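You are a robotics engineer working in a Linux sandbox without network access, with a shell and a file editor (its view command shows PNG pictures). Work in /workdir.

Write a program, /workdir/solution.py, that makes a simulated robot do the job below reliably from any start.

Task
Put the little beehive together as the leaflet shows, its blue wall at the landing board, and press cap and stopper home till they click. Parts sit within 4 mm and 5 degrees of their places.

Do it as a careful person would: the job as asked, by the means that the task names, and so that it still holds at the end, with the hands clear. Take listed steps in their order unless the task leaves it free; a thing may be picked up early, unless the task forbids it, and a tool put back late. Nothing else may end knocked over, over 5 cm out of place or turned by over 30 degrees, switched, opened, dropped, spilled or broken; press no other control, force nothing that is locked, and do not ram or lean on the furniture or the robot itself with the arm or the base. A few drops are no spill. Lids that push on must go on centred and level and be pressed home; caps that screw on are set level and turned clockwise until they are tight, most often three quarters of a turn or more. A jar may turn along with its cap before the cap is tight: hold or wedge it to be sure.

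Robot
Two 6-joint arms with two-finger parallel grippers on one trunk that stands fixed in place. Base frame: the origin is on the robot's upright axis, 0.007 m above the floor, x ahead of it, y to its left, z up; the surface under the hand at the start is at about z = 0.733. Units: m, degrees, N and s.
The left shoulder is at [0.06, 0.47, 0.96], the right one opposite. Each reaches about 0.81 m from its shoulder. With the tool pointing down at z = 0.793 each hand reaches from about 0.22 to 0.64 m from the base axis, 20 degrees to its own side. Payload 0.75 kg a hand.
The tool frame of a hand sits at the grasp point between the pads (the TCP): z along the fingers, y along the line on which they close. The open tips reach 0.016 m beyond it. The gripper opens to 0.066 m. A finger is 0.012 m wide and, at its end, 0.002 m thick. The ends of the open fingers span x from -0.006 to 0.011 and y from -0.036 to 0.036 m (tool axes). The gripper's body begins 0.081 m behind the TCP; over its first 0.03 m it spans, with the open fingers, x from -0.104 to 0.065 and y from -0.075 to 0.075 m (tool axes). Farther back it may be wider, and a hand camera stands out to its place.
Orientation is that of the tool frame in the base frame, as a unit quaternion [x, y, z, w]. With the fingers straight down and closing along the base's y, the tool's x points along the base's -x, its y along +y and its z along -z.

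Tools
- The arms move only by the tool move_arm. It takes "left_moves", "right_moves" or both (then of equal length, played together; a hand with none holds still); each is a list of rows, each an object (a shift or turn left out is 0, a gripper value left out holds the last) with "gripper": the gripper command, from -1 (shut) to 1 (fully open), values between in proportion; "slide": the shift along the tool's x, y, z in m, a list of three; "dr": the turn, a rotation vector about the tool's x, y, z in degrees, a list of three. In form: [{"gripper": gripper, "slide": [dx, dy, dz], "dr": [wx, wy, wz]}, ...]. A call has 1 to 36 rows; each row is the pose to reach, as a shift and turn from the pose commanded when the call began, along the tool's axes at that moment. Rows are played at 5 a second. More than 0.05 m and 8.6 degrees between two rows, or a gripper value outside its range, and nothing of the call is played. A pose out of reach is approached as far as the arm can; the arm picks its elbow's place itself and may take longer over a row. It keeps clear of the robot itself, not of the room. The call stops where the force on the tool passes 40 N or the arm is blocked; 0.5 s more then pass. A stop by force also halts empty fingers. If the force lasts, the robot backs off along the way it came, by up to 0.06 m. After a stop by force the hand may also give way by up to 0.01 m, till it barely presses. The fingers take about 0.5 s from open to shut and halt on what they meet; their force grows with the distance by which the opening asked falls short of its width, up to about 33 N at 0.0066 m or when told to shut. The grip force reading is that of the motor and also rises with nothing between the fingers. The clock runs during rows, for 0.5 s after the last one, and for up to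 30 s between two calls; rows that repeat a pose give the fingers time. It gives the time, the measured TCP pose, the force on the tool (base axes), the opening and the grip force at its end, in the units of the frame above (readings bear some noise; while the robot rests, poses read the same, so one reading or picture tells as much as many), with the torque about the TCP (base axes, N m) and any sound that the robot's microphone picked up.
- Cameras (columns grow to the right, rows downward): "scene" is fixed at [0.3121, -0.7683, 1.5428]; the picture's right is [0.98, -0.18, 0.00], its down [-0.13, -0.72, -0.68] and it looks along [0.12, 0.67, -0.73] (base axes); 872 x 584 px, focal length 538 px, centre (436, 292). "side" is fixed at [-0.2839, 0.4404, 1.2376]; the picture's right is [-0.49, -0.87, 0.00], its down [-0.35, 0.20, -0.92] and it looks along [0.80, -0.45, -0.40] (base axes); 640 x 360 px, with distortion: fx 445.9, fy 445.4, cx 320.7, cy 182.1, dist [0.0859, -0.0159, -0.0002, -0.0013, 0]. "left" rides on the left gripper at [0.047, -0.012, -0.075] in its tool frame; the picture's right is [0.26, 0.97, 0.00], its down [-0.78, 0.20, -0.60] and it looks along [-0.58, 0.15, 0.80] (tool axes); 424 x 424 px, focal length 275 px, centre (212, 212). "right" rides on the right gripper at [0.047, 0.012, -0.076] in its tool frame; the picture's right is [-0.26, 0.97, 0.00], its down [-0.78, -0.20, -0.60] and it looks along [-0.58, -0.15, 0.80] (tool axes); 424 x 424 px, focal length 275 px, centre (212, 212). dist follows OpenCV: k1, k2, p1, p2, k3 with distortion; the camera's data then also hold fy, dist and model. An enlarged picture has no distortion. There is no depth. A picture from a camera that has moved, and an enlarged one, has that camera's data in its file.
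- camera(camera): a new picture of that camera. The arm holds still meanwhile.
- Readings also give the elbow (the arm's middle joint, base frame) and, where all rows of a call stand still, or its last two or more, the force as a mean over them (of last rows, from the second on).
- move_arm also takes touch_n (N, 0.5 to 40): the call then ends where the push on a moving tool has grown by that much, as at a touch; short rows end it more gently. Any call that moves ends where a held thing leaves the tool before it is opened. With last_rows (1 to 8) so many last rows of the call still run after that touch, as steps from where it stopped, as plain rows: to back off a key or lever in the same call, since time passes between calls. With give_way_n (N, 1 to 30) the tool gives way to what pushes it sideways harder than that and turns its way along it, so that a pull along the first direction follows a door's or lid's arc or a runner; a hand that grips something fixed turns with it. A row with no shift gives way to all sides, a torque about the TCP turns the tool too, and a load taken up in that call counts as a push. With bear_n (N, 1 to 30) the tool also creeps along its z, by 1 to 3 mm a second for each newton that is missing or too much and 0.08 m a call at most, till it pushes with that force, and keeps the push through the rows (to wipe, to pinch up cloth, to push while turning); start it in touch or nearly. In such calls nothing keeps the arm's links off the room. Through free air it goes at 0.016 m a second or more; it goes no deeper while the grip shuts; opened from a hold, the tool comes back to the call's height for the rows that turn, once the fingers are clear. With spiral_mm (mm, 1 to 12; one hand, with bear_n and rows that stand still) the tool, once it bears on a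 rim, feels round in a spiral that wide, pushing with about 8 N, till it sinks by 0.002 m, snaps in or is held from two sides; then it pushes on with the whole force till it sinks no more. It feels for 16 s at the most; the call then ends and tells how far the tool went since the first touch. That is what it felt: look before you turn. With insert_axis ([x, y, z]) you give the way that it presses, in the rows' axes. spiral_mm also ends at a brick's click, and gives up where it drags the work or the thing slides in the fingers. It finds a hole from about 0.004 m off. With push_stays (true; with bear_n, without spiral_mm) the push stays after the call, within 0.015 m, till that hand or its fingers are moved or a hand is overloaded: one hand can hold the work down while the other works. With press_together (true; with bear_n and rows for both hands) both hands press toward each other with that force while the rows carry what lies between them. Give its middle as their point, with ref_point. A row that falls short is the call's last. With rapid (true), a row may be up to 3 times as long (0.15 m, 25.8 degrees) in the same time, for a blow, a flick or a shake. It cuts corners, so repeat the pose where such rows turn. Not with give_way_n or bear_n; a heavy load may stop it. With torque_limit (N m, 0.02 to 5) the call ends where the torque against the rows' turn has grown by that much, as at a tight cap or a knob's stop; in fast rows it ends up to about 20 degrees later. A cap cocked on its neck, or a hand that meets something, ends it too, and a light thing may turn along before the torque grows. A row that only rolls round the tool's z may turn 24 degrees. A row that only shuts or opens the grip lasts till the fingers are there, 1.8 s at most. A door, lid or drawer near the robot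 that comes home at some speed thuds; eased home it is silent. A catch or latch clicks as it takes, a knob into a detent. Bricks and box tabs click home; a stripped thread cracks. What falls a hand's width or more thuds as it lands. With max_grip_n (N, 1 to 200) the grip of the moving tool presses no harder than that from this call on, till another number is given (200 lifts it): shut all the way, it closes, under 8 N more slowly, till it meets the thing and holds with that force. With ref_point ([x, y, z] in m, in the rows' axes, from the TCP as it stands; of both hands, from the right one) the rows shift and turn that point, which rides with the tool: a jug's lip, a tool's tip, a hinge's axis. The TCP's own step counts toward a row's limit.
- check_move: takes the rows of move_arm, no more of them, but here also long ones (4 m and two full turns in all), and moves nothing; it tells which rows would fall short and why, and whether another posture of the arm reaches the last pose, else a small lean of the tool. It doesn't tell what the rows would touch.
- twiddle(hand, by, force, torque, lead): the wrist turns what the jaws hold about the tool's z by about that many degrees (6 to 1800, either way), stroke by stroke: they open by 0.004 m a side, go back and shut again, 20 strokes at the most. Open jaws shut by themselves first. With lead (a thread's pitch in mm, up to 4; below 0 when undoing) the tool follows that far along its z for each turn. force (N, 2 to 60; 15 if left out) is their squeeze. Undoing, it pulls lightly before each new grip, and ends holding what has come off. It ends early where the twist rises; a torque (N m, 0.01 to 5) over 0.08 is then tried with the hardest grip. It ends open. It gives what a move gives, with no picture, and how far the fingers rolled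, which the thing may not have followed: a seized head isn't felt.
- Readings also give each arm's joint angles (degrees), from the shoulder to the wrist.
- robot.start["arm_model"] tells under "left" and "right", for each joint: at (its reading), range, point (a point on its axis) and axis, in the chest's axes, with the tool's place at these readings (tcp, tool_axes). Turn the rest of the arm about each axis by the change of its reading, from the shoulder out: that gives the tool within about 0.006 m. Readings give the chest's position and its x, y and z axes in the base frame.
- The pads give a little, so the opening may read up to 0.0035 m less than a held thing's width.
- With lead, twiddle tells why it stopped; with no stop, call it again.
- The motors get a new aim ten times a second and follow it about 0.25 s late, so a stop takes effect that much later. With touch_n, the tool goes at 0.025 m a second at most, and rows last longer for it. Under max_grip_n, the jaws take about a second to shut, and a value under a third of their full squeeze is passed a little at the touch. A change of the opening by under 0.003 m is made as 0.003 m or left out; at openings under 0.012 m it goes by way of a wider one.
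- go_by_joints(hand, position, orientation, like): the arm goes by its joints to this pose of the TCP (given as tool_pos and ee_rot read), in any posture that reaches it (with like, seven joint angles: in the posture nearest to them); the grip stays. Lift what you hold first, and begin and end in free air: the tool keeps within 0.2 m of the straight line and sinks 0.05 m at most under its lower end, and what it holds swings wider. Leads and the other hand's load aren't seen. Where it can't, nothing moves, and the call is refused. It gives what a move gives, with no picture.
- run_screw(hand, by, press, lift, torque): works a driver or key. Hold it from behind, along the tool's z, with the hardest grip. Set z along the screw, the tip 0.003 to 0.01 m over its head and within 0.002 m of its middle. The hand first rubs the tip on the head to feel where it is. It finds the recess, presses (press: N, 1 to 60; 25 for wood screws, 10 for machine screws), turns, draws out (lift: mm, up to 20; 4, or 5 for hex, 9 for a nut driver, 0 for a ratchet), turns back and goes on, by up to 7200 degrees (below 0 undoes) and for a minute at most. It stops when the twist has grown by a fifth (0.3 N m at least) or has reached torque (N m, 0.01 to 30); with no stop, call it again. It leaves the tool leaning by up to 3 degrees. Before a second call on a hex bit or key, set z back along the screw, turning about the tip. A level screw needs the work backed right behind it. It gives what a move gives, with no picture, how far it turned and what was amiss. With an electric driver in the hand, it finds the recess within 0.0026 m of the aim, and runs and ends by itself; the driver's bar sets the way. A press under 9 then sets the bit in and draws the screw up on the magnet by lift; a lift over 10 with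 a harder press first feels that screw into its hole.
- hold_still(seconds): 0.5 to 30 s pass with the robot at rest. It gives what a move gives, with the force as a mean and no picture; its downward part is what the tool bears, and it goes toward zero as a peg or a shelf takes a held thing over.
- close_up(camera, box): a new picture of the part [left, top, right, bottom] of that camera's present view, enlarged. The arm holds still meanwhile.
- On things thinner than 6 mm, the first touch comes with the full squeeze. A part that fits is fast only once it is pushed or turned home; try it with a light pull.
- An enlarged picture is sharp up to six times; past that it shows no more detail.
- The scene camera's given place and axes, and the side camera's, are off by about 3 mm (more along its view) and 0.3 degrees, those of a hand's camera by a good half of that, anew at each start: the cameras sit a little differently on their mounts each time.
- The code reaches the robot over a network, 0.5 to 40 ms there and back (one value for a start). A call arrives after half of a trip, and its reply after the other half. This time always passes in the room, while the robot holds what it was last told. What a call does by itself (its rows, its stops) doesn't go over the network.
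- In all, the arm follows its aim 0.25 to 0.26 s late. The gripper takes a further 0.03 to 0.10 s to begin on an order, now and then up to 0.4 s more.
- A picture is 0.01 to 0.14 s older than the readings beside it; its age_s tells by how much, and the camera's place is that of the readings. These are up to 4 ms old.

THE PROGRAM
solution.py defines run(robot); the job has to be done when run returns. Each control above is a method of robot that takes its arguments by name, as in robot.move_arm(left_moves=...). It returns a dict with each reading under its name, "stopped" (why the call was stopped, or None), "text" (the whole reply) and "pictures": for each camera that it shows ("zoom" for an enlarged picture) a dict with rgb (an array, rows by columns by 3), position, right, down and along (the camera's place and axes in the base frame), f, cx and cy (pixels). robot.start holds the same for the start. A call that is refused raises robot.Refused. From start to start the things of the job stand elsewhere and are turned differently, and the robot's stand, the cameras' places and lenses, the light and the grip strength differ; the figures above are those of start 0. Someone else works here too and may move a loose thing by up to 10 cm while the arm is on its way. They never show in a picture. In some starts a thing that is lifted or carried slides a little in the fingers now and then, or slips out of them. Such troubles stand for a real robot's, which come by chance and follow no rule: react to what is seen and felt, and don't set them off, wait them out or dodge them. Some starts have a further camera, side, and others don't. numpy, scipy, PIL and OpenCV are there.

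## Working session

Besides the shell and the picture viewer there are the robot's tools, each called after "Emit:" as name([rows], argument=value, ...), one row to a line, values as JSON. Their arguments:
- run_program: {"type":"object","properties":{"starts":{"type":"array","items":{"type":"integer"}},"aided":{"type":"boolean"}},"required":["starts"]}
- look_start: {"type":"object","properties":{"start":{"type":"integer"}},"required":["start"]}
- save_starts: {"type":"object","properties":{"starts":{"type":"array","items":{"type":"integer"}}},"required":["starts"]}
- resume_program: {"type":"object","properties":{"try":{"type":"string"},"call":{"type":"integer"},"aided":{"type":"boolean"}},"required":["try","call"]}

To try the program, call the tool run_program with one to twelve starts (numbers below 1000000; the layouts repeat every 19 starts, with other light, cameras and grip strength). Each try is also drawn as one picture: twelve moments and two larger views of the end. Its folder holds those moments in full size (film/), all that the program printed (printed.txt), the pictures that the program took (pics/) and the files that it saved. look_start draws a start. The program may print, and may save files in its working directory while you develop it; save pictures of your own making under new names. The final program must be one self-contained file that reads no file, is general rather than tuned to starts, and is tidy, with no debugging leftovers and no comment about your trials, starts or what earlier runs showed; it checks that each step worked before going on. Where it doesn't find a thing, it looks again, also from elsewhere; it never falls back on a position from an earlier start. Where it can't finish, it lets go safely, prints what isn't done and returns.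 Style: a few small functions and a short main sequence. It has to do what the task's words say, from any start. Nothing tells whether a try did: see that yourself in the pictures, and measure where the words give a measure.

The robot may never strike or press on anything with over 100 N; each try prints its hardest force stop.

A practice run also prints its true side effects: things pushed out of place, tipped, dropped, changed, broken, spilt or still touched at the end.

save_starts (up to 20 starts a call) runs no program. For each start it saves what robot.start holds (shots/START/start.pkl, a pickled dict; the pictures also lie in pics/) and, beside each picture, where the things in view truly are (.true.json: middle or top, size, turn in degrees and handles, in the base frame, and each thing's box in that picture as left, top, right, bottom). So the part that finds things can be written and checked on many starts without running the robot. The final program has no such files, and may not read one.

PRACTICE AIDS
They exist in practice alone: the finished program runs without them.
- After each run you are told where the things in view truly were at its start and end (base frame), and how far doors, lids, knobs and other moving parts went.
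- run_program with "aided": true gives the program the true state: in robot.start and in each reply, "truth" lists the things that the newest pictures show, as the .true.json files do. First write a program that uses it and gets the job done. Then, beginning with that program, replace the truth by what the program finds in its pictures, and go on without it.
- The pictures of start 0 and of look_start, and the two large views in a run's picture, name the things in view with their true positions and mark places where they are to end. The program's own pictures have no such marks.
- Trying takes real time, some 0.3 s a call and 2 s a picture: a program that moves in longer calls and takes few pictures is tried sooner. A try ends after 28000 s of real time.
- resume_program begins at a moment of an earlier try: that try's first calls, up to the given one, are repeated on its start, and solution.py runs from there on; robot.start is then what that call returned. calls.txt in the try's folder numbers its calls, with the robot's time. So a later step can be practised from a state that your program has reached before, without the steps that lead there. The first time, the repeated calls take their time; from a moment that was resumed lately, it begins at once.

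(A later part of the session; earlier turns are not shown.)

```bash
cd /workdir && cat src/k_dragging.py
```

```text
# ---------------------------------------------------------------- drawing things within reach

FOOTING = {"floor": 115, "wall rack": 90, "roof": 120}  # how far the friction under a thing reaches from its middle (mm)
OUT_OF_REACH, PULL_COST, BARRED, STEPS = 25, 3, 500, 26
WEDGING = (18, 25, 32, 39)  # fingers that lean so far wedge a wall in its rack, so that it does not climb out


def wrists(tools):
    return tools[..., :3, 3] - HAND_LENGTH * tools[..., :3, 2]


@functools.cache
def placing_needs(place):
    """Where over the floor a wrist may be to set a part in, and at what cost."""
    part, grasps = Body(place.name, SHAPES[place.name], np.eye(4)), grasps_of(place.name)
    hive = [Body("floor", SHAPES["floor"], np.eye(4))]
    hive += [Body(done.name, SHAPES[done.name], done.seats[0]) for done in LEAFLET[:LEAFLET.index(place)]]
    hands, options = hand_balls(grasps.width + 5), []
    for seat in place.seats[:2]:
        cost = grasps.price + slant_cost(part, grasps.T, seat) + nearness_cost(placed(shift(z=place.drop) @ seat @ grasps.T, hands), hive)
        options.append(np.c_[wrists(shift(z=place.entry + HOVER) @ seat @ grasps.T), cost][cost < cost.min() + 5])
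    return np.unique(np.vstack(options).round(3), axis=0)


def picking_needs(bench, part, ground, options=None, chosen=True):
    """Where over its ground a wrist may be to pinch a part, and at what cost."""
    grasps, needs = grasps_of(part.name), []
    for degrees, price in options or leans(part):
        k = np.isfinite(grasps.spans(degrees)) & chosen
        tools, hands = part.T @ grasps.askew(degrees)[k], hand_balls(grasps.spans(degrees)[k] + 8)
        cost = nearness_cost(placed(tools, hands), [bench.table, *(b for b in bench.group(ground) if b is not part)])
        cost += 2 * price + grasps.price[k] + twist_cost(part, grasps.T[k], tools) * (not options) + 4 * (1 + tools[:, 2, 2]) ** 2
        needs.append(np.c_[wrists(inv(ground.T) @ tools), cost][cost < 2 * OUT_OF_REACH])
    return np.unique(np.vstack(needs).round(3), axis=0)


def reach_cost(arms, needs, poses):
    """For each pose of a level ground, how hard it is for the arms to meet all these needs."""
    if len(poses) > 2000:
        return np.concatenate([reach_cost(arms, needs, half) for half in np.array_split(poses, 2)])
    shoulders = np.array([arm.shoulder for arm in arms]) - poses[:, None, :3, 3]
    shoulders, total = np.float32(shoulders @ poses[:, :3, :3]), 0
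    for options in map(np.float32, needs):
        at = options[:, :3]
        span = np.sqrt((shoulders ** 2).sum(2)[..., None] + (at ** 2).sum(1) - 2 * shoulders @ at.T)
        span += 2.3 * np.maximum(shoulders[:1, :, 2:] - at[:, 2] + 0.02, 0) ** 2  # the upper arm does not go below the level
        over = np.maximum(span - 0.545, 0)
        total += (options[:, 3] + np.where(span < 0.592, (over / 0.028) ** 2, OUT_OF_REACH + 300 * (over - 0.04))).min((1, 2), initial=1e4)
    return total


class Handle:
    """A place by which an arm can drag a thing, with all its grips and the cost of taking each of them now."""

    def __init__(self, bench, ground, arm, part, options, costs, here):
        grasps = grasps_of(part.name)
        self.arm, self.part, self.point = arm, part, (inv(ground.T) @ part.T @ grasps.at[here.argmax()])[:3, 3]
        fitting = np.isfinite([grasps.spans(lean) for lean, _ in options]) & here
        self.costs, self.grips = costs[fitting], [(k, options[j][0]) for j, k in zip(*np.nonzero(fitting))]
        self.holds = np.vstack([inv(ground.T) @ part.T @ grasps.askew(lean)[k] for (lean, _), k in zip(options, fitting)])
        self.needs = picking_needs(bench, part, ground, options, here)

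    def reaches(self, arm, poses, obstacles):
        """Which grips an arm can have at which poses of the thing."""
        postures = backward(arm.shoulder, poses @ self.holds[:, None])
        clear = np.isfinite(strain(postures))
        clear[clear] = room(arm.balls(postures[clear], 30), obstacles) > 8 * MM
        return clear

    def best_grip(self, bench, poses, obstacles):
        """The best grip to begin with, how many of these poses it reaches, and how many all grips of both arms reach."""
        own, others = [self.reaches(arm, poses, obstacles) for arm in (self.arm, bench.other(self.arm))]
        reached = np.cumprod(own, 1).sum(1)
        best = np.argmin(self.costs + (reached < len(poses)) * PULL_COST + 10 / (reached + 0.01))
        return (self.arm, self.part, *self.grips[best]), reached[best], np.cumprod((own | others).sum(0) > 2).sum()


def drag_handles(bench, ground):
    """The best places by which a thing can be dragged."""
    parts, found = [body for body in bench.group(ground) if body.name.endswith(("floor", "roof", "wall", "rack", "board"))], []
    for part, arm in itertools.product(parts, bench.arms):
        options, places = [(degrees, price / 3) for degrees, price in leans(part)], grasps_of(part.name).at[:, :3, 3]
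        if racked(part):
            options = [(int(sign * slant - lean_of(part)), (slant - WEDGING[0]) / 3) for slant in WEDGING for sign in (-1, 1)]
        costs = np.array([pick_costs(bench, arm, part, 0, [option])[0] for option in options])
        for here in (places == np.unique(places, axis=0)[:, None]).all(2):
            found.append((costs[:, here].min(), arm, part, options, costs, here))
    return [Handle(bench, ground, *rest) for cost, *rest in sorted(found, key=first)[:10] if np.isfinite(cost)]


def spots(poses, points):
    """Where over the table these points of a stack of frames are, as complex numbers."""
    return ((poses[..., :2, :3] @ points[..., None])[..., 0] + poses[..., :2, 3]) @ [1, 1j]


def drawn(ground, poses, points, steps):
    """The poses that a thing comes to when a point of it is drawn by a short step."""
    hand = spots(poses, points)
    lever = hand - spots(poses, ground.shape.centre)
    swing = (lever.conj() * steps).imag / ((FOOTING[ground.name] * MM) ** 2 + np.abs(lever) ** 2)
    origin, M = hand * (1 - np.exp(1j * swing)) + steps, np.zeros_like(poses) + np.eye(4)
    M[..., :3, :3], M[..., 0, 3], M[..., 1, 3] = about("z", swing), origin.real, origin.imag
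    return M @ poses


def trail(ground, point, steps):
    return np.array(list(itertools.accumulate(steps, lambda T, step: drawn(ground, T, point, step), initial=ground.T))[1:])


class Hindrances:
    """The things on the table and the mat's edge (None), as a dragged thing meets them, with the price of each."""

    def __init__(self, bench, ground, movable):
        self.rim = outline(ground.shape, ground.T)
        self.bodies = [None, *(body for body in bench.resting(*bench.group(ground)) if not body.base)]
        maps = [distances(footprint(body.shape, [body.T])) if body else bench.mat_room() for body in self.bodies]
        self.maps = np.int8(np.clip(np.stack(maps, -1), -99, 99))
        self.prices = np.array([3 + min(least_pick_cost(bench, body), BARRED) + (body.shape.radius / (38 * MM)) ** 2
                                if body in movable else BARRED for body in self.bodies])
        self.elbow_room = [40 if body in movable and body.shape.radius < 0.1 else 0 for body in self.bodies]
        self.at_first = self.gaps(ground.T)

    def gaps(self, poses):
        return self.maps[cells(placed(np.float32(poses), self.rim))].min(-2)

    def met(self, poses, step):
        """Which of them are in the way to these poses, and which would be too near if the thing stayed there."""
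        gaps = self.gaps(poses)
        return gaps < np.minimum(self.at_first - 4 + step / 2, 12), gaps < np.minimum(self.at_first - 4, self.elbow_room)


def spread_drags(bench, ground, handles, hindrances):
    """Grows the ways to drag a thing step by step. Gives for each pose its handle, its way, its cost and what has to go."""
    choice = np.repeat(np.arange(len(handles)), 12)
    poses, course = np.tile(ground.T, (len(choice), 1, 1)), np.arange(len(choice)) * 30 * DEG
    struck, ways = np.zeros((len(choice), 1), bool), np.zeros((len(choice), STEPS), int)
    points, effort, seen = np.array([handle.point for handle in handles]), np.zeros(len(choice)), np.zeros(0)
    toil = PULL_COST + (points - ground.shape.middle)[choice, 2] / (60 * MM)
    for step in range(STEPS):
        k = np.repeat(np.arange(len(choice)), 12000 // max(len(choice), 1))
        choice, course, effort, ways = choice[k], course[k] + bench.random.normal(0, 0.35, len(k)), effort[k], ways[k]
        poses = drawn(ground, poses[k], points[choice], 15 * MM * np.exp(1j * course))
        middles, (passing, staying) = spots(poses, ground.shape.middle), hindrances.met(poses, step)
        pushing = np.cos(course - np.angle(middles - spots(poses, points[choice])))
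        struck, toil = struck[k] | passing, toil[k] + 0.1 + 0.04 * step + 0.3 * np.maximum(pushing, 0)
        yaws, prices = np.arctan2(poses[:, 1, 0], poses[:, 0, 0]), struck @ hindrances.prices
        marks = np.c_[middles.real, middles.imag, yaws, course, choice, prices] / [0.01, 0.01, 0.08, 1.5, 1, 5]
        marks = np.rint(marks) @ 200.0 ** np.arange(6)
        k = np.argsort(toil + 0.3 * effort)
        k = k[np.unique(marks[k], return_index=True)[1]]
        k = bench.random.permutation(k[(prices[k] < BARRED) & ~np.isin(marks[k], seen)])[:4000]
        for j, handle in enumerate(handles):
            mine = k[choice[k] == j]
            effort[mine] = np.maximum(effort[mine], reach_cost(bench.arms, [handle.needs], poses[mine]))
        k = k[effort[k] < OUT_OF_REACH]
        choice, course, effort, ways, poses, struck, toil = (values[k] for values in (choice, course, effort, ways, poses, struck, toil))
        ways[:, step:], seen = len(seen) + np.arange(len(k))[:, None], np.r_[seen, marks[k]]
        yield poses, choice, ways, toil + 0.3 * effort + (struck | staying[k]) @ hindrances.prices, struck | staying[k]


def later_pick_cost(bench, part, site):
    """How hard a part will be to pick up once the hive stands at this site."""
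    later = copy.copy(bench)
    later.bodies = [Body("hive", HIVE, site), *(body for body in bench.bodies if body.name not in ("floor", part.name))]
    return least_pick_cost(later, part)


class Goal:
    """What a thing is dragged for: a quick estimate of what its poses cost, and a check of the pose that it has."""

    def __init__(self, ground, estimate, enough, check=lambda: 0):
        self.ground, self.estimate, self.enough, self.check = ground, estimate, enough, check

    def cost(self, bench, T):
        group, now = bench.group(self.ground), self.ground.T
        move(group, T)
        checked = self.check()
        move(group, now)
        return max(checked, self.estimate(T[None])[0])


def plan_drag(bench, goal, movable):
    """The best way to drag a thing; None if there is no need or no gain.

    Gives the first grip, the poses of the whole way, how many of them that grip reaches, and the loose things in the way.
    """
    ground, now = goal.ground, goal.cost(bench, goal.ground.T)
    if now * bench.urgency < goal.enough or not (handles := drag_handles(bench, ground)):
        return None
    hindrances = Hindrances(bench, ground, movable)
    poses, choice, ways, cost, struck = map(np.concatenate, zip(*spread_drags(bench, ground, handles, hindrances)))
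    cost, after = cost / bench.urgency, goal.estimate(poses)
    near = lambda k: np.linalg.norm((poses - poses[k])[:, :2, ::3] * [0.15, 1], axis=(1, 2)) < 22 * MM
    for _ in range(120):
        if (cost + after).min(initial=now) >= 0.9 * now:
            break
        end = np.argmin(cost + after)
        way, loose = np.unique(ways[end]), list(itertools.compress(hindrances.bodies, struck[end]))
        grip, reached, covered = handles[choice[end]].best_grip(bench, poses[way], [TRUNK, *bench.resting(*bench.group(ground), *loose)])
        if (stuck := max(covered, reached) if reached > 1 else reached) < len(way):
            cost[(near(way[stuck])[ways] if stuck > 2 else ways == way[stuck]).any(1) & (choice == choice[end])] = np.inf
        elif (truly := goal.cost(bench, poses[end])) > after[end] + 2:
            after = np.maximum(after, truly * near(end))
        else:
            log('   drag plan', ground.name, 'merit %.1f from %.1f' % (truly, now), offset(ground.T, poses[end])[[0, 1, 5]] * SC[[0, 1, 5]], reached, 'of', len(way), 'try', _, len(poses), [b.name for b in loose])
            return grip, poses[way], reached, loose
    return None


def pull(arm, ground, holds, stage, lead):
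    """Takes the finger tips through some spots, by the first of the holds that reaches; gives where the thing should get to."""
    start, handle = spots(arm.T, PINCH * MM), apply(holds[0], PINCH * MM)
    steps = np.diff([start, *stage])
    ahead = start - spots(ground.T, handle) + lead * steps / np.abs(steps)
    tools = np.array([pose((at.real, at.imag, -MM)) for at in ahead]) @ trail(ground, handle, steps) @ holds[:, None]
    tools = tools[np.argmin(np.maximum(np.linalg.norm(wrists(tools) - arm.shoulder, axis=2).max(1), 0.59))]
    arm.follow([arm.joints_for(T) for a, b in zip([arm.T, *tools], tools) for T in line(a, b, 8, 4)], free=False)
    log('   pulled', arm.force, 'gap', arm.gap, 'lead', lead * 1e3, 'short', np.round((stage[-1] - spots(arm.T, PINCH * MM)) * 1e3))
    arm.follow([arm.q], free=False)
    end = spots(arm.T, PINCH * MM)
    short = ((stage[-1] - end) * abs(steps[-1]) / steps[-1]).real
    return trail(ground, handle, np.full(4, (end - start) / 4))[-1], np.clip(lead + 0.8 * short, 0, 25 * MM)


def drag(bench, ground, grip, poses):
    """Pinches a thing and draws it over the mat by stages, looking after each; the wrist turns along with it."""
    arm, part, k, lean = grip
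    grasps, lead = grasps_of(part.name), 5 * MM
    park(bench, bench.other(arm))
    slant = lean_of(part) + lean if racked(part) else lean
    pinch(bench, arm, part, k, lean)
    slants = np.linspace(np.copysign(WEDGING[0], slant), slant, 5) - lean_of(part) if racked(part) else np.linspace(0, slant, 5)
    holds = inv(ground.T) @ part.T @ np.array([grasps.askew(degrees)[k] for degrees in slants])
    handle = apply(holds[0], PINCH * MM)
    slips = ([shift(y=y) for y in (0, -15, 15, -30, 30)] if racked(part)
             else [pose(handle) @ turn("z", yaw) @ pose(-handle) for yaw in (0, -4, 4)])
    for done, stage in enumerate(np.split(spots(poses, handle), range(2, len(poses), 4))):
        ahead = np.array([ground.T, *trail(ground, handle, np.diff([spots(ground.T, handle), *stage]))])
        spare = room(placed(ahead, ground.shape.balls), bench.resting(*bench.group(ground)), 7 * MM)
        if done and spare.min() < spare[0] - 3 * MM:
            break
        T, lead = pull(arm, ground, holds, stage, lead)
        locate(bench, ground, [T @ slip for slip in slips])
    let_go(bench, arm, part)
    locate(bench, ground, [ground.T @ slip for slip in slips])
    log('   DRAGGED', offset(poses[-1], ground.T) * SC)


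# ---------------------------------------------------------------- making room

def free_seats(bench, arm, part, attitude, swept):
    """Poses on the bare mat, clear of the swept area and apart from each other, that suit a part, with their costs."""
    taken = np.any([footprint(body.shape, [body.T]) for body in bench.resting(part)], 0)
    spare = np.minimum(np.minimum(distances(swept) - 10, distances(taken)), bench.mat_room() - 15 + part.shape.radius / (6 * MM))
    turned = [bench.table.T @ turn("z", heading(part.T @ inv(attitude)) + yaw) @ attitude for yaw in range(-90, 91, 15)]
    seats = (np.array([pose(spot) for spot in GROUND[::4, ::4][spare[::4, ::4] > 20]])[:, None] @ turned).reshape(-1, 4, 4)
    gap = spare[cells(placed(np.float32(seats), outline(part.shape, attitude)))].min(1)
    few = bench.random.permutation(np.nonzero(gap > 12)[0])[:3000]
    seats, gap, model = seats[few], gap[few], Body(part.name, part.shape, turned[0])
    cost = reach_cost([arm], [picking_needs(bench, model, bench.table)], seats @ inv(model.T) @ bench.table.T)
    cost += (np.maximum(50 - gap, 0) / 25) ** 2 + np.linalg.norm((seats - part.T) * [0.3, 0.3, 0.3, 4], axis=(1, 2))
    for _ in range(30):
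        if cost.min(initial=np.inf) < 15:
            k = cost.argmin()
            yield cost[k], seats[k]
            cost[np.linalg.norm((seats - seats[k]) * ([part.shape.radius / 2] * 3 + [1]), axis=(1, 2)) < 40 * MM] = np.inf


def waiting_place(bench, part, swept, site):
    """The spot on the table from which a part can best be fetched later, with the cost of putting it there."""
    grasps, best = grasps_of(part.name), (np.inf, None)
    attitudes = [max(lying(part.shape), key=lambda T: T[2, :3] @ part.T[2, :3]), attitudes_of(part.name, fallen=False)[0]]
    builder = min(bench.arms, key=lambda arm: np.linalg.norm(arm.shoulder - site[:3, 3]))
    for arm in [part.base] if part.base in bench.arms else [builder, bench.other(builder)]:
        holds, widths, picks = ((arm.hold[None], np.array([arm.gap]), np.zeros(1)) if arm.held is part
                                else (grasps.T, grasps.width, pick_costs(bench, arm, part)[0]))
        picks += HAND_OVER_COST * (arm is not builder)
        few = picks < picks.min() + 6
        for cost, seat in itertools.chain(*(free_seats(bench, arm, part, attitude, swept) for attitude in attitudes)):
            if cost + picks.min() < best[0]:
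                place = Place(part.name, [seat], entry=10)
                cost += (picks[few] + place_costs(bench, arm, part, place, holds[few], widths[few])[0]).min()
                if cost < best[0]:
                    best = min(best, (cost + later_pick_cost(bench, Body(part.name, part.shape, seat), site), place), key=first)
    return best


def set_aside(bench, part, swept, site):
    """Gets a loose thing out of the swept area and out of the hive's shadow; tells whether it was moved."""
    cost, place = waiting_place(bench, part, swept, site)
    if part.name == "roof" and not part.base and cost > 8:
        goal, away = picking_goal(bench, part, site), distances(swept)
        overlap = lambda poses: np.maximum(20 - away[cells(placed(np.float32(poses), outline(part.shape, part.T)))].min(1), 0)
        if bring(bench, Goal(part, lambda poses: goal.estimate(poses) + 2 * overlap(poses), 10, goal.check), swept):
            return True
    if place:
        put_down(bench, fetch(bench, part, place), place)
    return place is not None


def fetch_hemmed_in(bench, swept, site):
    """Moves the loose parts that would be much harder to get at once the hive stands at this site."""
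    for part in bench.loose():
        if later_pick_cost(bench, part, site) > least_pick_cost(bench, part) + 5:
            set_aside(bench, part, swept, site)


def bring(bench, goal, reserved=False):
    """Drags a thing, in as many pulls as are of use, to where its pose has the least cost; tells whether it was moved."""
    ground, movable, moved = goal.ground, bench.loose(), False
    for _ in range(8):
        if not (plan := plan_drag(bench, goal, movable)):
            break
        grip, poses, reached, loose = plan
        swept, site = footprint(ground.shape, poses) | reserved, poses[-1] if ground is bench.floor else bench.floor.T
        for part in sorted(loose, key=lambda body: (body.shape.radius < 0.1, body.name == "roof", least_pick_cost(bench, body))):
            if not set_aside(bench, part, swept, site):
                movable.remove(part)
                break
        else:
            if ground is bench.floor:
                fetch_hemmed_in(bench, swept, site)
            drag(bench, ground, grip, poses[:reached])
            moved = True
    return moved


def picking_goal(bench, ground, site):
    """To get at the roof, or at all the walls in their rack, with the hive at this site."""
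    parts = bench.group(ground)[1:] or [ground]
    needs = [picking_needs(bench, part, ground) for part in parts]
    ground.home = ground.T if ground.home is None else ground.home
    return Goal(ground, lambda poses: reach_cost(bench.arms, needs, poses) + racked(parts[0]) * straying_cost(ground, poses), 10,
                lambda: sum(min(later_pick_cost(bench, part, site), OUT_OF_REACH) for part in parts))


def rack_way(bench):
    """A map of where the wall rack would be drawn if the hive were out of the way."""
    without = copy.copy(bench)
    without.bodies = bench.resting(bench.floor)
    plans = [plan_drag(without, picking_goal(without, rack, np.eye(4)), without.loose()) for rack in bench.named("wall rack")]
    return footprint(SHAPES["wall rack"], [T for plan in plans if plan for T in plan[1]])


def bring_hive(bench, part, place):
    """Sees to it that the arms get to the hive's empty places, this one above all, and to the parts round it."""
    floor, needs = bench.floor, [placing_needs(empty) for empty in LEAFLET if not empty.part]
    reach = lambda poses: 1.5 * reach_cost(bench.arms, needs, poses)
    check = lambda: 2 * min(OUT_OF_REACH, *map(np.min, onward_costs(bench, part, place, 0).values()))
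    if len(bench.group(floor)) > 1:
        bring(bench, Goal(floor, reach, 1.8 * OUT_OF_REACH, check))
    else:
        away = distances(rack_way(bench))
        bring(bench, Goal(floor, lambda poses: reach(poses) + np.maximum(160 - away[cells(poses[:, :3, 3])], 0) / 2, 26, check))
        fetch_hemmed_in(bench, footprint(floor.shape, [floor.T]), floor.T)


def draw_clear(bench, part):
    """Presses on a flat part that the fingers cannot get round, and draws it to where they can."""
    others, mat, ends = bench.resting(part), bench.mat_room(), []
    for length, angle in itertools.product((25, 45, 70), range(0, 360, 30)):
        way = np.array(line(part.T, shift(*turn("z", angle)[:3, 0] * length) @ part.T, 5, 5))
        spare = room(placed(np.array([part.T, *way]), part.shape.balls), others, 5 * MM)
        if spare.min() > spare[0] - MM and mat[cells(apply(way[-1], part.shape.middle))] > 15:
            moved = Body(part.name, part.shape, way[-1])
            ends.append((later_pick_cost(bench, moved, bench.floor.T) + length / 100, way[-1] @ inv(part.T)))
    cost, step = min(ends, key=first, default=(np.inf, None))
    if cost + PULL_COST / bench.urgency < least_pick_cost(bench, part):
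        tools = np.array([pose(top_of(part), T[:3, :3]) @ shift(*-PINCH) for T in meeting_poses()[:300]])
        costs = np.array([tightness(bench, arm, part, np.array([tools, step @ tools, shift(z=30) @ tools]), np.zeros(len(tools)))
                          for arm in bench.arms]) + 5 * (1 + tools[:, 2, 2])
        if np.isfinite(costs.min()):
            arm = bench.arms[costs.min(1).argmin()]
            park(bench, bench.other(arm))
            touch_top(bench, arm, part, tools[costs.min(0).argmin(), :3, :3])
            pressed = shift(z=-6) @ arm.T
            arm.follow([arm.joints_for(T) for T in (pressed, *line(pressed, step @ pressed, 5, 5))], free=False)
            arm.glide(shift(z=30) @ arm.T)
            locate(bench, part, line(part.T, step @ part.T, 15, 5)[::-1])


def bring_part(bench, part):
    """Gets a part to where it can be picked up."""
    ground = part.base or part
    if ground not in bench.arms and ground.name in ("wall rack", "roof"):
        bring(bench, picking_goal(bench, ground, bench.floor.T))
    if not part.base and least_pick_cost(bench, part) * bench.urgency > 8:
        draw_clear(bench, part)


def straying_cost(body, poses):
    """The cost of leaving a thing that is no part of the hive away from where it stood."""
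    away = np.linalg.norm((poses - body.home) @ np.r_[body.shape.middle, 1], axis=1) / (30 * MM)
    turned = np.linalg.norm((poses - body.home)[:, :2, 0], axis=1) / (18 * DEG)
    excess = np.maximum(np.maximum(away, turned) - 1, 0)
    return np.minimum(12 * excess, 4) + 0.3 * excess


def put_rack_back(bench):
    """Slides the emptied wall rack back to where it stood."""
    for rack in bench.named("wall rack"):
        if rack.home is not None:
            bring(bench, Goal(rack, lambda poses: 10 * straying_cost(rack, poses), 35))
```

```bash
cd /workdir && cat src/d_kinematics.py src/e_arm.py src/j_handling.py
```

```text
# ---------------------------------------------------------------- kinematics

UPPER_ARM, FOREARM, HAND_LENGTH, CRANK = 0.3059, 0.3, 0.1998, 11.31 * DEG
LIMITS = np.array([[-175, -104, 11.31, -175, -105, -175], [175, 70, 178, 175, 126, 175]]) * DEG
STIFFNESS = np.array([150, 265, 230, 45, 50, 15])  # N m per radian


def about(axis, angles):
    """A stack of rotations about one axis."""
    i, j = {"y": (2, 0), "z": (0, 1)}[axis]
    R = np.broadcast_to(np.eye(3), np.shape(angles) + (3, 3)).copy()
    R[..., i, i] = R[..., j, j] = np.cos(angles)
    R[..., j, i] = np.sin(angles)
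    R[..., i, j] = -R[..., j, i]
    return R


def forward(shoulder, q):
    """Tool poses, elbows and wrists for a stack of joint angles."""
    q = np.moveaxis(np.asarray(q), -1, 0)
    waist = about("z", q[0])
    elbow = shoulder + UPPER_ARM * (waist @ about("y", q[1] + CRANK))[..., 2]
    forearm = waist @ about("y", q[1] + q[2])
    wrist = elbow + FOREARM * forearm[..., 2]
    T = np.broadcast_to(np.eye(4), q.shape[1:] + (4, 4)).copy()
    T[..., :3, :3] = forearm @ about("z", q[3]) @ about("y", q[4]) @ about("z", q[5])
    T[..., :3, 3] = wrist + HAND_LENGTH * T[..., :3, 2]
    return T, elbow, wrist


def backward(shoulder, T):
    """Joint angles, elbow up, for a stack of tool poses; an elbow at its limit means out of reach."""
    w = T[..., :3, 3] - HAND_LENGTH * T[..., :3, 2] - shoulder
    span = (w * w).sum(-1)
    bend = np.arccos(np.clip((span - UPPER_ARM ** 2 - FOREARM ** 2) / (2 * UPPER_ARM * FOREARM), -1, 1))
    q0 = np.arctan2(w[..., 1], w[..., 0])
    q1 = (np.arctan2(np.hypot(w[..., 0], w[..., 1]), w[..., 2]) - CRANK
          - np.arctan2(FOREARM * np.sin(bend), UPPER_ARM + FOREARM * np.cos(bend)))
    R = np.swapaxes(about("z", q0) @ about("y", q1 + bend + CRANK), -1, -2) @ T[..., :3, :3]
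    return np.stack([q0, q1, bend + CRANK, np.arctan2(R[..., 1, 2], R[..., 0, 2]),
                     np.arccos(np.clip(R[..., 2, 2], -1, 1)), np.arctan2(R[..., 2, 1], -R[..., 2, 0])], -1)


def jacobian(shoulder, q):
    T = forward(shoulder, np.vstack([q, q + 1e-5 * np.eye(6)]))[0]
    return np.array([offset(T[0], moved) for moved in T[1:]]).T / 1e-5


def strain(q):
    """How awkward postures are; infinite for those that the arm cannot or should not take."""
    d = q / DEG
    allowed = (((q > LIMITS[0] + 3 * DEG) & (q < LIMITS[1] - 3 * DEG)).all(-1) & (d[..., 1] > -20) & (d[..., 2] > 29)
               & (d[..., 2] < 162) & (d[..., 4] > 15) & (np.abs(d[..., 3]) < 135) & (np.abs(d[..., 0]) < 110))
    cost = ((np.maximum(55 - d[..., 2], 0) / 20) ** 2 + (np.maximum(35 - d[..., 4], 0) / 15) ** 2
            + (np.maximum(d[..., 1] - 60, 0) / 6) ** 2 + (np.maximum(d[..., 4] - 112, 0) / 8) ** 2
            + (np.maximum(np.abs(d[..., 5]) - 155, 0) / 12) ** 2 + (d[..., 3] / 200) ** 2 + (d[..., 5] / 400) ** 2)
    return np.where(allowed, cost, np.inf)


# ---------------------------------------------------------------- the robot's own shape (millimetres)

def finger_tip(sign, half_gap, paint):
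    sections = ((16.5, (-1.9, 8.0), (0, 1.3)), (-27.5, (-17.6, 16.8), (4.3, 21.1)))
    return Solid([(x, sign * (half_gap + y), z) for z, xs, ys in sections for x in xs for y in ys], paint)


def finger_root(sign, half_gap):
    sections = ((-27, (-18, 17), (4, 21.5)), (-45, (-24, 28), (5, 25)), (-72, (-20, 22), (5, 25)))
    return Solid([(x, sign * (half_gap + y), z) for z, xs, ys in sections for x in xs for y in ys], "robot")


OPEN_FINGERS = Shape([part for s in (-1, 1) for part in (finger_tip(s, 33, "black"), finger_root(s, 33))])
FINGERS = {s: Shape([finger_tip(s, 0, "robot"), finger_root(s, 0)]) for s in (-1, 1)}
PALM = Shape([box(18, 76, (-100, -73), "robot"), box((-38, 22), 40, (-225, -100), "robot"),
              box((18, 65), 22, (-95, -70), "robot"), box((-114, -38), 25, (-135, -90), "robot")])
LINK = Shape([box(30, 30, (-30, 330), "robot")])
PINCH, LENS = np.array([3.0, 0.0, 15.0]), np.array([47.0, 0.0, -75.0])
FINGER_BALLS = np.array([(x, y, z, r) for z, r, y, xs in (
    (15, 1.5, 0.9, (-0.5, 6.5)), (10, 2, 2.4, (-2, 7)), (4, 3, 4.1, (-3.5, 2, 7.5)), (-3, 4, 6, (-5, 1.5, 8)),
    (-11, 6, 8.2, (-6, 1, 8)), (-21, 8, 11, (-8, 8)), (-33, 11, 13.5, (-10, 10)), (-47, 13, 15, (-14, 0, 16)),
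    (-64, 14, 15, (-9, 9))) for x in xs])
PALM_BALLS = np.array([(0, y, -87, 24) for y in range(-63, 64, 21)] + [
    (32, 0, -86, 22), (52, -11, -82, 18), (52, 11, -82, 18), (-10, 0, -120, 42), (-8, 0, -160, 48), (0, 0, -200, 52),
    (-55, 0, -118, 24), (-82, -8, -114, 27), (-82, 8, -114, 27), (-97, -8, -108, 26), (-97, 8, -108, 26)])


def hand_balls(gap):
    """Balls (x, y, z, radius) that cover the hand, in the tool frame, for one finger gap or for each of many."""
    finger = FINGER_BALLS + np.multiply.outer(gap, [[0, 0.5, 0, 0]])
    palm = np.broadcast_to(PALM_BALLS, np.shape(gap) + PALM_BALLS.shape)
    return np.concatenate([finger, finger * [1, -1, 1, 1], palm], -2) * MM


def placed(T, balls):
    """Balls carried to each of a stack of poses."""
    centres = balls[..., :3] @ np.swapaxes(T[..., :3, :3], -1, -2) + T[..., None, :3, 3]
    return np.concatenate([centres, np.broadcast_to(balls[..., 3:], centres.shape[:-1] + (1,))], -1)


def arm_balls(shoulder, q, hand):
    """Balls that cover the whole arm, for a stack of postures."""
    T, elbow, wrist = forward(shoulder, q)
    share = np.linspace(0, 0.85, 6)[:, None]
    links = np.concatenate([elbow[:, None] + share * (end - elbow)[:, None] for end in (wrist, shoulder)], 1)
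    return np.concatenate([placed(T, hand), np.concatenate([links, np.full_like(links[..., :1], 0.045)], -1)], 1)


def room(balls, bodies, enough=0.05):
    """For each set of balls, the least distance to the bodies."""
    flat = balls.reshape(-1, 4).T.copy()
    least = np.full(flat.shape[1], enough)
    for body in bodies:
        shape = body.shape
        local = body.T[:3, :3].T @ (flat[:3] - body.middle[:, None])
        near = np.nonzero((np.abs(local) - (shape.high - shape.middle)[:, None]).max(0) < flat[3] + enough)[0]
        local, radius, best = local.take(near, 1), flat[3, near], least[near]
        for middle, half in shape.blocks if len(near) else ():
            d = np.abs(local - (middle - shape.middle)[:, None]) - half[:, None]
            best = np.minimum(best, np.sqrt((np.maximum(d, 0) ** 2).sum(0)) + np.minimum(d.max(0), 0) - radius)
        least[near] = best
    return least.reshape(balls.shape[:-1]).min(-1)


def room_between(a, b):
    """The least distance between sets of balls."""
    p, q = a[..., :3], b[..., :3]
    square = (p * p).sum(-1)[..., :, None] + (q * q).sum(-1)[..., None, :] - 2 * p @ np.swapaxes(q, -1, -2)
    return (np.sqrt(np.abs(square)) - a[..., :, None, 3] - b[..., None, :, 3]).min((-1, -2))
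# ---------------------------------------------------------------- one arm

class Friction:
    """A joint rests anywhere in a band about its command; this keeps track of the bands' middles and half widths."""

    HALF = np.array([0.1, 0.8, 0.3, 0.2, 0.2, 0.2]) * DEG
    DRIFT = np.array([[0.08, 0.3, 0.25, 0.15, 0.2, 0.1], [0.01, 0.12, 0.04, 0.02, 0.02, 0.02]]).T * DEG

    def __init__(self):
        self.bands = np.c_[np.zeros(6), self.HALF]
        self.covariance = np.eye(2) * np.c_[np.full(6, DEG), self.HALF / 2][:, None] ** 2

    def lag(self, sense):
        """How far the joints trail their commands, when they turn forward (1), back (-1) or are to rest (0)."""
        return self.bands[:, 0] - sense * self.bands[:, 1]

    def learn(self, sense, lag, went):
        self.covariance += np.eye(2) * self.DRIFT[:, None] ** 2 * (0.02 + np.abs(went[:5]).max() / (30 * DEG))
        stuck = sense * went < 0.06 * DEG
        miss = lag - self.lag(sense) - stuck * sense * self.HALF / 8
        for j in np.nonzero(sense)[0]:
            row = np.array([1, -sense[j]])
            gain = self.covariance[j] @ row / (row @ self.covariance[j] @ row + (0.08 * DEG) ** 2)
            self.bands[j] += gain * miss[j]
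            self.covariance[j] -= np.outer(gain, row @ self.covariance[j]) * (not stuck[j])
        self.bands[:, 1] = np.clip(self.bands[:, 1], 0, 2.5 * self.HALF)


class Arm:
    """Moves one hand to true poses, allowing for joint friction and for the errors of the readings."""

    LOCAL = np.r_[[0.6 * MM] * 3, [0.2 * DEG] * 3] ** 2
    PRIOR = np.r_[np.array([0.5, 0.8, 0.8, 1.5, 1.5, 1.2, 0.4, 0.4, 0.4, 0.4, 0.7, 0.3, 0.3, 0.3, 0.15, 0.15]) * DEG,
                  [8 * MM] * 3, [0.6 * MM] * 3] ** 2

    def __init__(self, robot, side):
        start = robot.start
        self.robot, self.side = robot, side
        self.origin = start["chest position"] + np.array(start["arm_model"][side]["point"][1]) @ start["chest axes"]
        self.errors, self.covariance = np.zeros(28), np.diag(np.r_[self.LOCAL, self.PRIOR])
        self.friction, self.short = Friction(), np.zeros(6)  # by how much the joints last fell short while in touch
        self.held, self.hold = None, None  # the part in the hand, and the tool's pose in that part's frame
        self.clicked = self.thudded = False
        self.note(start)
        self.aim = self.read
        view = View(start["pictures"][side])
        fit([view], [Body("fingers", OPEN_FINGERS, self.read)], [Play([view], spread(2, 0.2))], limits=(18, 9, 4), spacing=3)
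        self.view, self.mount = view, inv(self.read) @ view.T

    @property
    def shoulder(self):
        return self.origin + self.errors[22:25]

    @property
    def lens(self):
        self.view.T = self.T @ self.mount
        return self.view

    def note(self, reply):
        self.read = pose(reply[self.side + "_tool_pos"], Rotation.from_quat(reply[self.side + "_ee_rot"]).as_matrix())
        self.q = backward(self.origin, self.read)
        self.gap = reply[self.side + "_finger_gap"] / MM
        self.force = np.array(reply[self.side + "_wrist_force"])
        self.T, self.moved = nudged(self.read, self.effects(self.q) @ self.errors), True
        if self.held:
            self.held.T = self.T @ inv(self.hold)

    def effects(self, q):
        """How each kind of error moves the tool: a local one, joint zeros and gains, base and tool."""
        T, J = forward(self.shoulder, q)[0], jacobian(self.shoulder, q)
        lean = np.vstack([np.cross(np.eye(3), T[:3, 3] - self.shoulder).T, np.eye(3)])
        tool = np.kron(np.eye(2), T[:3, :3])
        return np.hstack([np.eye(6), J, J * (q - [0, 0.5, 1.2, 0, 1.2, 0]), lean[:, :2], tool[:, 3:5],
                          np.eye(6)[:, :3], tool[:, :3]])

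    def play(self, riders):
        """The play of the hand's pose, for the views and bodies that ride on it."""
        self.covariance[:6, :6] += np.diag(self.LOCAL) / 2
        A = self.effects(self.q)
        return Play(riders, np.linalg.cholesky(A @ self.covariance @ A.T), self.T[:3, 3])

    def learn(self, play):
        """Takes in where the pictures have put that play."""
        A, before = self.effects(self.q), play.basis @ play.basis.T
        gain = self.covariance @ A.T @ inv(before)
        self.errors += gain @ (offset(self.read, nudged(self.T, play.basis @ play.amount)) - A @ self.errors)
        self.covariance -= gain @ (before - play.doubt) @ gain.T
        self.T, self.moved = nudged(self.read, A @ self.errors), False

    def joints_for(self, T):
        """The joint readings at which the hand truly has this pose."""
        q = backward(self.shoulder, T)
        for _ in range(2):
            q = backward(self.origin, nudged(T, -self.effects(q) @ self.errors))
        return q

    def send(self, aims, gap=None):
        """Plays commanded poses and sets the finger gap near their end."""
        for done in range(0, len(aims), 36):
            chunk = np.array(aims[done:done + 36])
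            rows = [{"slide": D[:3, 3].tolist(), "dr": (rotvec(D[:3, :3]) / DEG).tolist()} for D in inv(self.aim) @ chunk]
            if gap is not None and done + 36 >= len(aims):
                rows[-3:][0]["gripper"] = float(np.clip(gap / 33 - 1, -1, 1))
            reply = self.robot.move_arm(**{self.side + "_moves": rows})
            self.note(reply)
            self.aim = self.read if reply["stopped"] else chunk[-1]
            self.clicked |= "snap" in reply["text"] or "click" in reply["text"]
            self.thudded |= "thud" in reply["text"]
            if reply["stopped"]:
                raise Trouble(reply["stopped"])

    def follow(self, postures, gap=None, free=True):
        """Goes through joint postures, each joint led by the lag that its friction causes."""
        before, mark, sense, aims = self.q, self.q, np.zeros(6), [self.aim]
        for q in postures:
            moves = np.abs(q - mark) > 0.01 * DEG
            sense, mark = np.where(moves, np.sign(q - mark), sense), np.where(moves, q, mark)
            ordered = np.clip(q - self.friction.lag(sense), LIMITS[0] + DEG, LIMITS[1])
            aims += line(aims[-1], forward(self.origin, ordered)[0], 48, 8.3)
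        if apart(*aims[-2:])[0] < 2:  # the motors pass over so small a step unless the hand rolls as well
            aims.insert(-1, aims[-1] @ turn("z", -0.55 * (sense[5] or 1)))
        self.send(aims[1:], gap)
        keep = np.exp(-np.abs(self.q - before).max() / (40 * DEG))
        self.errors[:6] *= keep
        self.covariance[:6] *= keep
        self.covariance[:, :6] *= keep
        self.covariance[:6, :6] += np.diag(self.LOCAL) * (1 - keep ** 2)
        if free:
            self.friction.learn(sense, self.q - ordered, self.q - before)
        self.short = np.clip(postures[-1] - self.q, -DEG, DEG) * (not free)

    def glide(self, T, step=15, gap=None, free=True):
        """Moves in a straight line, by so many millimetres a row."""
        self.follow([self.joints_for(P) for P in line(self.T, T, step, 5)], gap, free)

    def settle(self, T, points, slack, tries=12, free=True):
        """Creeps up on a pose till these points of the tool frame lie within the slack (mm, base axes)."""
        slack, goal = np.broadcast_to(slack, 3) * MM, apply(T, points)
        for attempt in range(tries + 1):
            now = apply(self.T, points)
            miss = (goal - now) / slack
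            if np.linalg.norm(miss, axis=1).max() < 1 + 0.08 * attempt or attempt == tries:
                break
            J = jacobian(self.shoulder, self.q)
            rows = np.vstack([(J[:3] + np.cross(J[3:].T, p - self.T[:3, 3]).T) / slack[:, None] for p in now])
            rows = np.vstack([rows / np.sqrt(len(now)), J[3:] / (0.6 * DEG)])
            want = np.r_[miss.ravel() / np.sqrt(len(now)), offset(self.T, T)[3:] / (0.6 * DEG)]
            self.follow([self.q + self.short + self.fewest_joints(rows, want)], free=free)
        return np.linalg.norm(miss, axis=1).max()

    def fewest_joints(self, rows, want):
        """The joint step that best meets rows @ step = want, given that each joint that moves scatters."""
        best, scatter = (np.inf, None), (rows ** 2).sum(0) * (0.05 * DEG) ** 2
        for used in map(np.array, list(itertools.product((False, True), repeat=6))[1:]):
            A, step = rows[:, used], np.zeros(6)
            step[used] = np.linalg.solve(A.T @ A + np.eye(used.sum()) / (6 * DEG) ** 2, A.T @ want)
            cost = ((rows @ step - want) ** 2).sum() + scatter[used].sum()
            best = min(best, (cost, step), key=first)
        return best[1]

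    def grip(self, gap):
        self.send([self.aim] * 2, gap)

    def bodies(self):
        """The arm as solids that hide things from the cameras."""
        _, elbow, wrist = forward(self.shoulder, self.q)
        waist = about("z", self.q[0])
        return [*(Body("finger", FINGERS[s], self.T @ shift(y=s * self.gap / 2)) for s in (-1, 1)),
                Body("palm", PALM, self.T),
                Body("forearm", LINK, pose(elbow, waist @ about("y", self.q[1] + self.q[2]))),
                Body("upper arm", LINK, pose(self.shoulder, waist @ about("y", self.q[1] + CRANK)))]

    def balls(self, postures=None, gap=None):
        """Balls that cover the arm and its load."""
        hand = hand_balls(self.gap if gap is None else gap)
        if self.held:
            hand = np.vstack([hand, placed(inv(self.hold), self.held.shape.balls)])
        return arm_balls(self.shoulder, backward(self.shoulder, self.T[None]) if postures is None else postures, hand)
# ---------------------------------------------------------------- taking and passing on

def opening(bench, part, tool, width):
    """The finger gap that leaves the most room both inside and outside the fingers."""
    gaps = np.minimum(width + np.arange(5, 28, 2), 66)
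    balls = placed(tool, hand_balls(gaps))
    outside, own = room(balls, bench.obstacles(part)) / MM, room(balls, [part] if part else []) / MM
    inside = (gaps - width) / 2 - 2 * (np.maximum.accumulate(own) - own)
    return gaps[np.argmax(np.minimum(outside + 1, inside) + gaps / 50)]


def look_among(bench, part, guesses, seats=()):
    """Looks which of several guessed poses a part has; gives its support."""
    return bench.look(part, around(np.vstack([apply(T, part.shape.corners) for T in guesses]), 0), 3, guesses, seats)[part]


def swings(arm, hold):
    """The poses that a part may have come to by sliding and swinging between the fingers."""
    return [arm.T @ shift(*PINCH) @ turn("y", swing) @ shift(z=min(abs(swing), 3)) @ shift(*-PINCH) @ inv(hold)
            for swing in (0, -15, 15, -32, 32, -50, 50, -70, 70)]


def confirm(bench, part, points=None, scale=1.0):
    """Looks at a part, and complains if it or a thing near it does not show where it should be."""
    before = part.base.hold if part.base in bench.arms else None
    support = bench.look(part, points, scale)
    if before is not None:
        slipped = lambda *most: np.greater(apart(before @ shift(*PINCH), part.base.hold @ shift(*PINCH)), most).any()
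        if slipped(4, 6) or support[part][0] < 0.2 and support[part][1] > 30:
            support[part] = look_among(bench, part, [part.T, *swings(part.base, before)])
        if slipped(8, 8):
            raise Trouble(f"the {part.name} has shifted in the fingers")
    near = [body for body in bench.resting(part)
            if not body.base and np.linalg.norm(body.middle - part.middle) < body.shape.radius + 0.15]
    for body in (part, *near):
        if astray(support[body]) and astray(bench.look(body, scale=4)[body]):
            raise Trouble(f"the {body.name} is not where it was")


def locate(bench, part, guesses):
    look_among(bench, part, guesses)
    confirm(bench, part, scale=2)


def pinch(bench, arm, part, k, lean=0):
    """Brings the open fingers round a part by one of its grasps, looking on the way, and shuts them."""
    grasps = grasps_of(part.name)
    grasp, width = grasps.askew(lean)[k], grasps.spans(lean)[k]
    gap = opening(bench, part, part.T @ grasp, width)
    part.misses.append(grasp)
    travel(bench, arm, part.T @ grasp @ shift(z=-50), gap)
    confirm(bench, part, scale=3)
    arm.glide(part.T @ grasp @ shift(z=-22))
    confirm(bench, part, around(apply(part.T @ grasp, PINCH * MM), 30))
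    arm.settle(part.T @ grasp @ shift(z=-20), [PINCH * MM], (gap - width) / 4 + 0.5, 3)
    arm.glide(part.T @ grasp, 8, free=False)
    if arm.settle(part.T @ grasp, [PINCH * MM], 1.5, 3, free=False) > 4:
        raise Trouble(f"the fingers do not get round the {part.name}")
    arm.grip(0)
    if not max(grasps.width[k] - 4, 0.8) < arm.gap < width + 3:
        arm.grip(gap)
        if len(part.misses) > 2 and part in bench.loose():
            let_go(bench, arm, part)
            bench.lose(part)
        raise Trouble(f"the fingers missed the {part.name}")
    part.misses.pop()
    if racked(part) and lean:
        slant = lean_of(part) + lean
        part.T = leaning(part, np.clip(slant, -8, 8))
        arm.glide(part.T @ grasps.askew(slant - lean_of(part))[k], 4, free=False)


def seize(arm, part, k):
    """Notes that the part is now in the hand, with the pinched place squarely between the fingers."""
    at = grasps_of(part.name).at[k]
    A = inv(arm.T) @ part.T @ at
    swing = Rotation.align_vectors([(0, np.sign(A[1, 1]), 0)], [A[:3, 1]])[0].as_rotvec()
    arm.held, arm.hold, part.base = part, at @ inv(nudged(A, np.r_[0, -A[1, 3], 0, swing])), arm


def let_go(bench, arm, part):
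    """Opens the fingers as far as there is room, and draws them back."""
    arm.held = None
    arm.grip(opening(bench, part, arm.T, arm.gap + 1))
    arm.glide(arm.T @ shift(z=-32), 10)


def lift_clear(bench, arm, least=LIFT):
    """Raises the hand by at least so much if it can, and on till its load is free of the things about it."""
    tools = np.array([shift(z=height) for height in range(0, 140, 12)]) @ arm.T
    tools = tools[:max(np.isfinite(np.cumsum(strain(backward(arm.shoulder, tools)))).sum(), 3)]
    tools = tools[min(least // 12, len(tools) - 1):]
    spare = room(placed(tools @ inv(arm.hold), arm.held.shape.balls), bench.obstacles(), 20 * MM) if arm.held else 0
    if least or np.argmax(spare):
        arm.glide(tools[np.argmax(spare)], 6, free=False)


def take(bench, arm, part, k, lean):
    """Picks a part up with one of its grasps; if what it stood in comes along, it is put back."""
    pinch(bench, arm, part, k, lean)
    base, rest, low = part.base, part.T, arm.T
    seize(arm, part, k)
    lift_clear(bench, arm)
    if base and astray(bench.look(base)[base]):
        arm.glide(low, 4, free=False)
        part.base, part.T, part.misses = base, rest, [*part.misses, arm.hold]
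        let_go(bench, arm, part)
        raise Trouble(f"the {part.name} sticks in the {base.name}")
    confirm(bench, part, scale=2)
    lift_clear(bench, arm, 0)


def hand_over(bench, giver, onward):
    """Passes a part to the other hand, which takes it by the grasp that is best for what follows."""
    part, taker = giver.held, bench.other(giver)
    k, meeting = plan_meeting(bench, giver, onward)
    park(bench, taker)
    travel(bench, giver, meeting)
    pinch(bench, taker, part, k)
    seize(taker, part, k)
    let_go(bench, giver, part)
    park(bench, giver)
    return taker


def fetch(bench, part, place):
    """Gets a part into a hand that can set it in its place."""
    grasps = grasps_of(part.name)
    if part.base not in bench.arms:
        confirm(bench, part, scale=3)
        onward = onward_costs(bench, part, place, 3)
        picks = {arm: pick_costs(bench, arm, part) for arm in bench.arms}
        arm = min(bench.arms, key=lambda arm: (picks[arm][0] + onward[arm]).min())
        costs = picks[arm][0] + onward[arm]
        if not np.isfinite(costs.min()):
            bench.urgency *= 2
            raise Trouble(f"the {part.name} is out of reach")
        park(bench, bench.other(arm))
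        take(bench, arm, part, costs.argmin(), picks[arm][1][costs.argmin()])
    for later in (2, 1, 0, 0):
        arm = part.base
        onward = onward_costs(bench, part, place, later)[bench.other(arm)]
        direct = place_costs(bench, arm, part, place, arm.hold[None], np.array([arm.gap]))[0][0]
        if direct + grasps.slippage_cost(arm.hold) <= HAND_OVER_COST + 1 + (grasps.beside(arm.hold, arm.gap) + onward).min():
            break
        hand_over(bench, arm, onward)
    return part.base


# ---------------------------------------------------------------- setting parts in

def put_down(bench, arm, place):
    """Sets the held part on the table."""
    part = arm.held
    seat = place.poses()[place_costs(bench, arm, part, place, arm.hold[None], np.array([arm.gap]))[1][0]]
    travel(bench, arm, shift(z=place.entry + HOVER) @ seat @ arm.hold)
    confirm(bench, part, scale=3)
    arm.glide(shift(z=-2) @ seat @ arm.hold, 5, free=False)
    part.base, part.T = None, seat
    let_go(bench, arm, part)
    confirm(bench, part, scale=3)


def bear_down(arm, limit):
    """Pushes straight down, ever harder, till there is a click or the force reaches the limit, and eases off again."""
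    rest, ordered, J = arm.aim, backward(arm.origin, arm.aim), jacobian(arm.shoulder, arm.q)
    torque = -(J[:3] + np.cross(J[3:].T, arm.T[:3, :3] @ PINCH * MM).T)[2]
    for newtons in range(3, 48, 3):
        if arm.clicked or np.linalg.norm(arm.force) > limit:
            break
        arm.send(line(arm.aim, forward(arm.origin, ordered + newtons * torque / STIFFNESS)[0], 4, 2))
        log('press', newtons, arm.force, arm.T[:3, 3] * 1e3)
    arm.send(line(arm.aim, rest, 10, 4))


def top_of(part):
    """The point of a part's surface straight over its middle."""
    column = np.r_[part.middle, 0] + np.outer(np.arange(60, -60, -0.25) * MM, (0, 0, 1, 0))
    return column[np.argmax(room(column[:, None], [part]) <= 0), :3]


def touch_top(bench, arm, part, attitude):
    """Sets the tips of the shut fingers on top of a part."""
    above = lambda height: shift(z=height) @ pose(top_of(part), attitude) @ shift(*-PINCH)
    travel(bench, arm, above(25))
    arm.grip(0)
    confirm(bench, part, scale=2)
    arm.settle(above(8), [PINCH * MM], 1.5, 4)
    arm.glide(above(0), 3, free=False)


class Insertion:
    """The way of a held part into the seat that suits the hand best."""

    def __init__(self, bench, arm, place):
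        self.bench, self.arm, self.place, self.part = bench, arm, place, arm.held
        self.choice = place_costs(bench, arm, arm.held, place, arm.hold[None], np.array([arm.gap]))[1][0]

    @property
    def seat(self):
        return self.place.poses()[self.choice]

    def tool(self, height):
        return shift(z=height) @ self.seat @ self.place.lean @ self.arm.hold

    def feet(self):
        """How far the part's feet are from where they belong (mm)."""
        return (apply(self.part.T, self.place.feet) - apply(self.seat, self.place.feet)) / MM

    def approach(self):
        travel(self.bench, self.arm, shift(z=self.place.entry + HOVER) @ self.seat @ self.place.stand_off @ self.arm.hold)
        confirm(self.bench, self.part, scale=3)
        if self.place.entry > self.place.mouth:
            self.arm.settle(self.tool(self.place.entry + 6), apply(inv(self.arm.hold), [(0, 0, 0)]), (1.5, 1.5, 5), 3)

    def enter(self):
        """Tries the mouth, aiming against each miss, till the part's feet are in."""
        arm, mouth, aim = self.arm, self.place.mouth, np.zeros(2)
        look = lambda: confirm(self.bench, self.part, around(apply(shift(z=mouth) @ self.seat, self.place.feet), 22))
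        for attempt in range(8):
            aside = shift(*aim + self.bench.random.normal(size=2) * 0.2 * max(attempt - 2, 0))
            arm.glide(aside @ self.tool(mouth + 5), 10)
            look()
            arm.settle(aside @ self.tool(mouth + 3), apply(inv(arm.hold), self.place.feet), (0.7, 0.7, 2))
            arm.glide(aside @ self.tool(mouth - 8), 3, free=False)
            look()
            log('   mouth', offset(self.seat, self.part.T) * SC, self.feet()[:, 2].max() - mouth, aside[:2, 3] * 1e3)
            if arm.clicked or self.feet()[:, 2].max() < mouth - 3.2 and np.abs(self.feet()[:, :2]).max() < 4:
                return
            aim = np.clip(0.6 * (aim - self.feet()[:, :2].mean(0)), -1.5, 1.5)
        raise Trouble(f"the {self.part.name} does not go in")

    def sink(self):
        """Lowers the part to its seat, or to where it may drop the rest of the way; where it sticks, it is eased and aimed anew."""
        arm, drop = self.arm, self.place.drop
        for beyond in (2, 4, 7, 12):
            arm.glide(self.tool(drop - beyond), 8, free=False)
            confirm(self.bench, self.part)
            height = self.feet()[:, 2].max()
            log('   down', offset(self.seat, self.part.T) * SC, self.arm.force, height)
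            if arm.clicked or height < 1.2 * drop + 3 + 3 * self.place.clicks or beyond == 12:
                break
            arm.glide(self.tool(height + 3), 4, free=False)
            arm.settle(self.tool(height + 2), apply(inv(arm.hold), self.place.feet), (0.7, 0.7, 3), 4, free=False)

    def check(self):
        """Looks whether the part that was let go has stayed, from elsewhere too if it hardly shows."""
        bench, part = self.bench, self.part
        if self.arm.thudded:
            bench.lose(part)
            raise Trouble(f"the {part.name} has fallen")
        guesses = [self.seat, *line(self.seat, part.T, 12, 90)]
        if look_among(bench, part, guesses, [self.seat])[1] < 50 or not self.place.holds(part):
            park(bench, self.arm)
            for _ in outlooks_on(bench, [part.middle]):
                look_among(bench, part, guesses, [self.seat])
                confirm(bench, part, scale=0.5)
        confirm(bench, part, scale=0.5)


def set_in(bench, arm, place):
    """Lowers the held part into its place, presses it home if it is one that clicks, and lets it go."""
    part, way = arm.held, Insertion(bench, arm, place)
    way.approach()
    way.enter()
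    way.sink()
    if place.clicks:
        bear_down(arm, 27)
    part.base, arm.thudded, attitude = place.base, False, arm.T[:3, :3]
    let_go(bench, arm, part)
    way.check()
    if place.clicks and not arm.clicked:
        touch_top(bench, arm, part, attitude)
        bear_down(arm, 36)
        arm.glide(shift(z=30) @ arm.T)
    log('   SEATED', part.name, (inv(way.seat) @ part.T)[:3, 3] * 1e3, offset(way.seat, part.T)[3:] / DEG, arm.clicked)
    if not place.holds(part) or place.clicks and not arm.clicked:
        raise Trouble(f"the {part.name} does not sit right")
```

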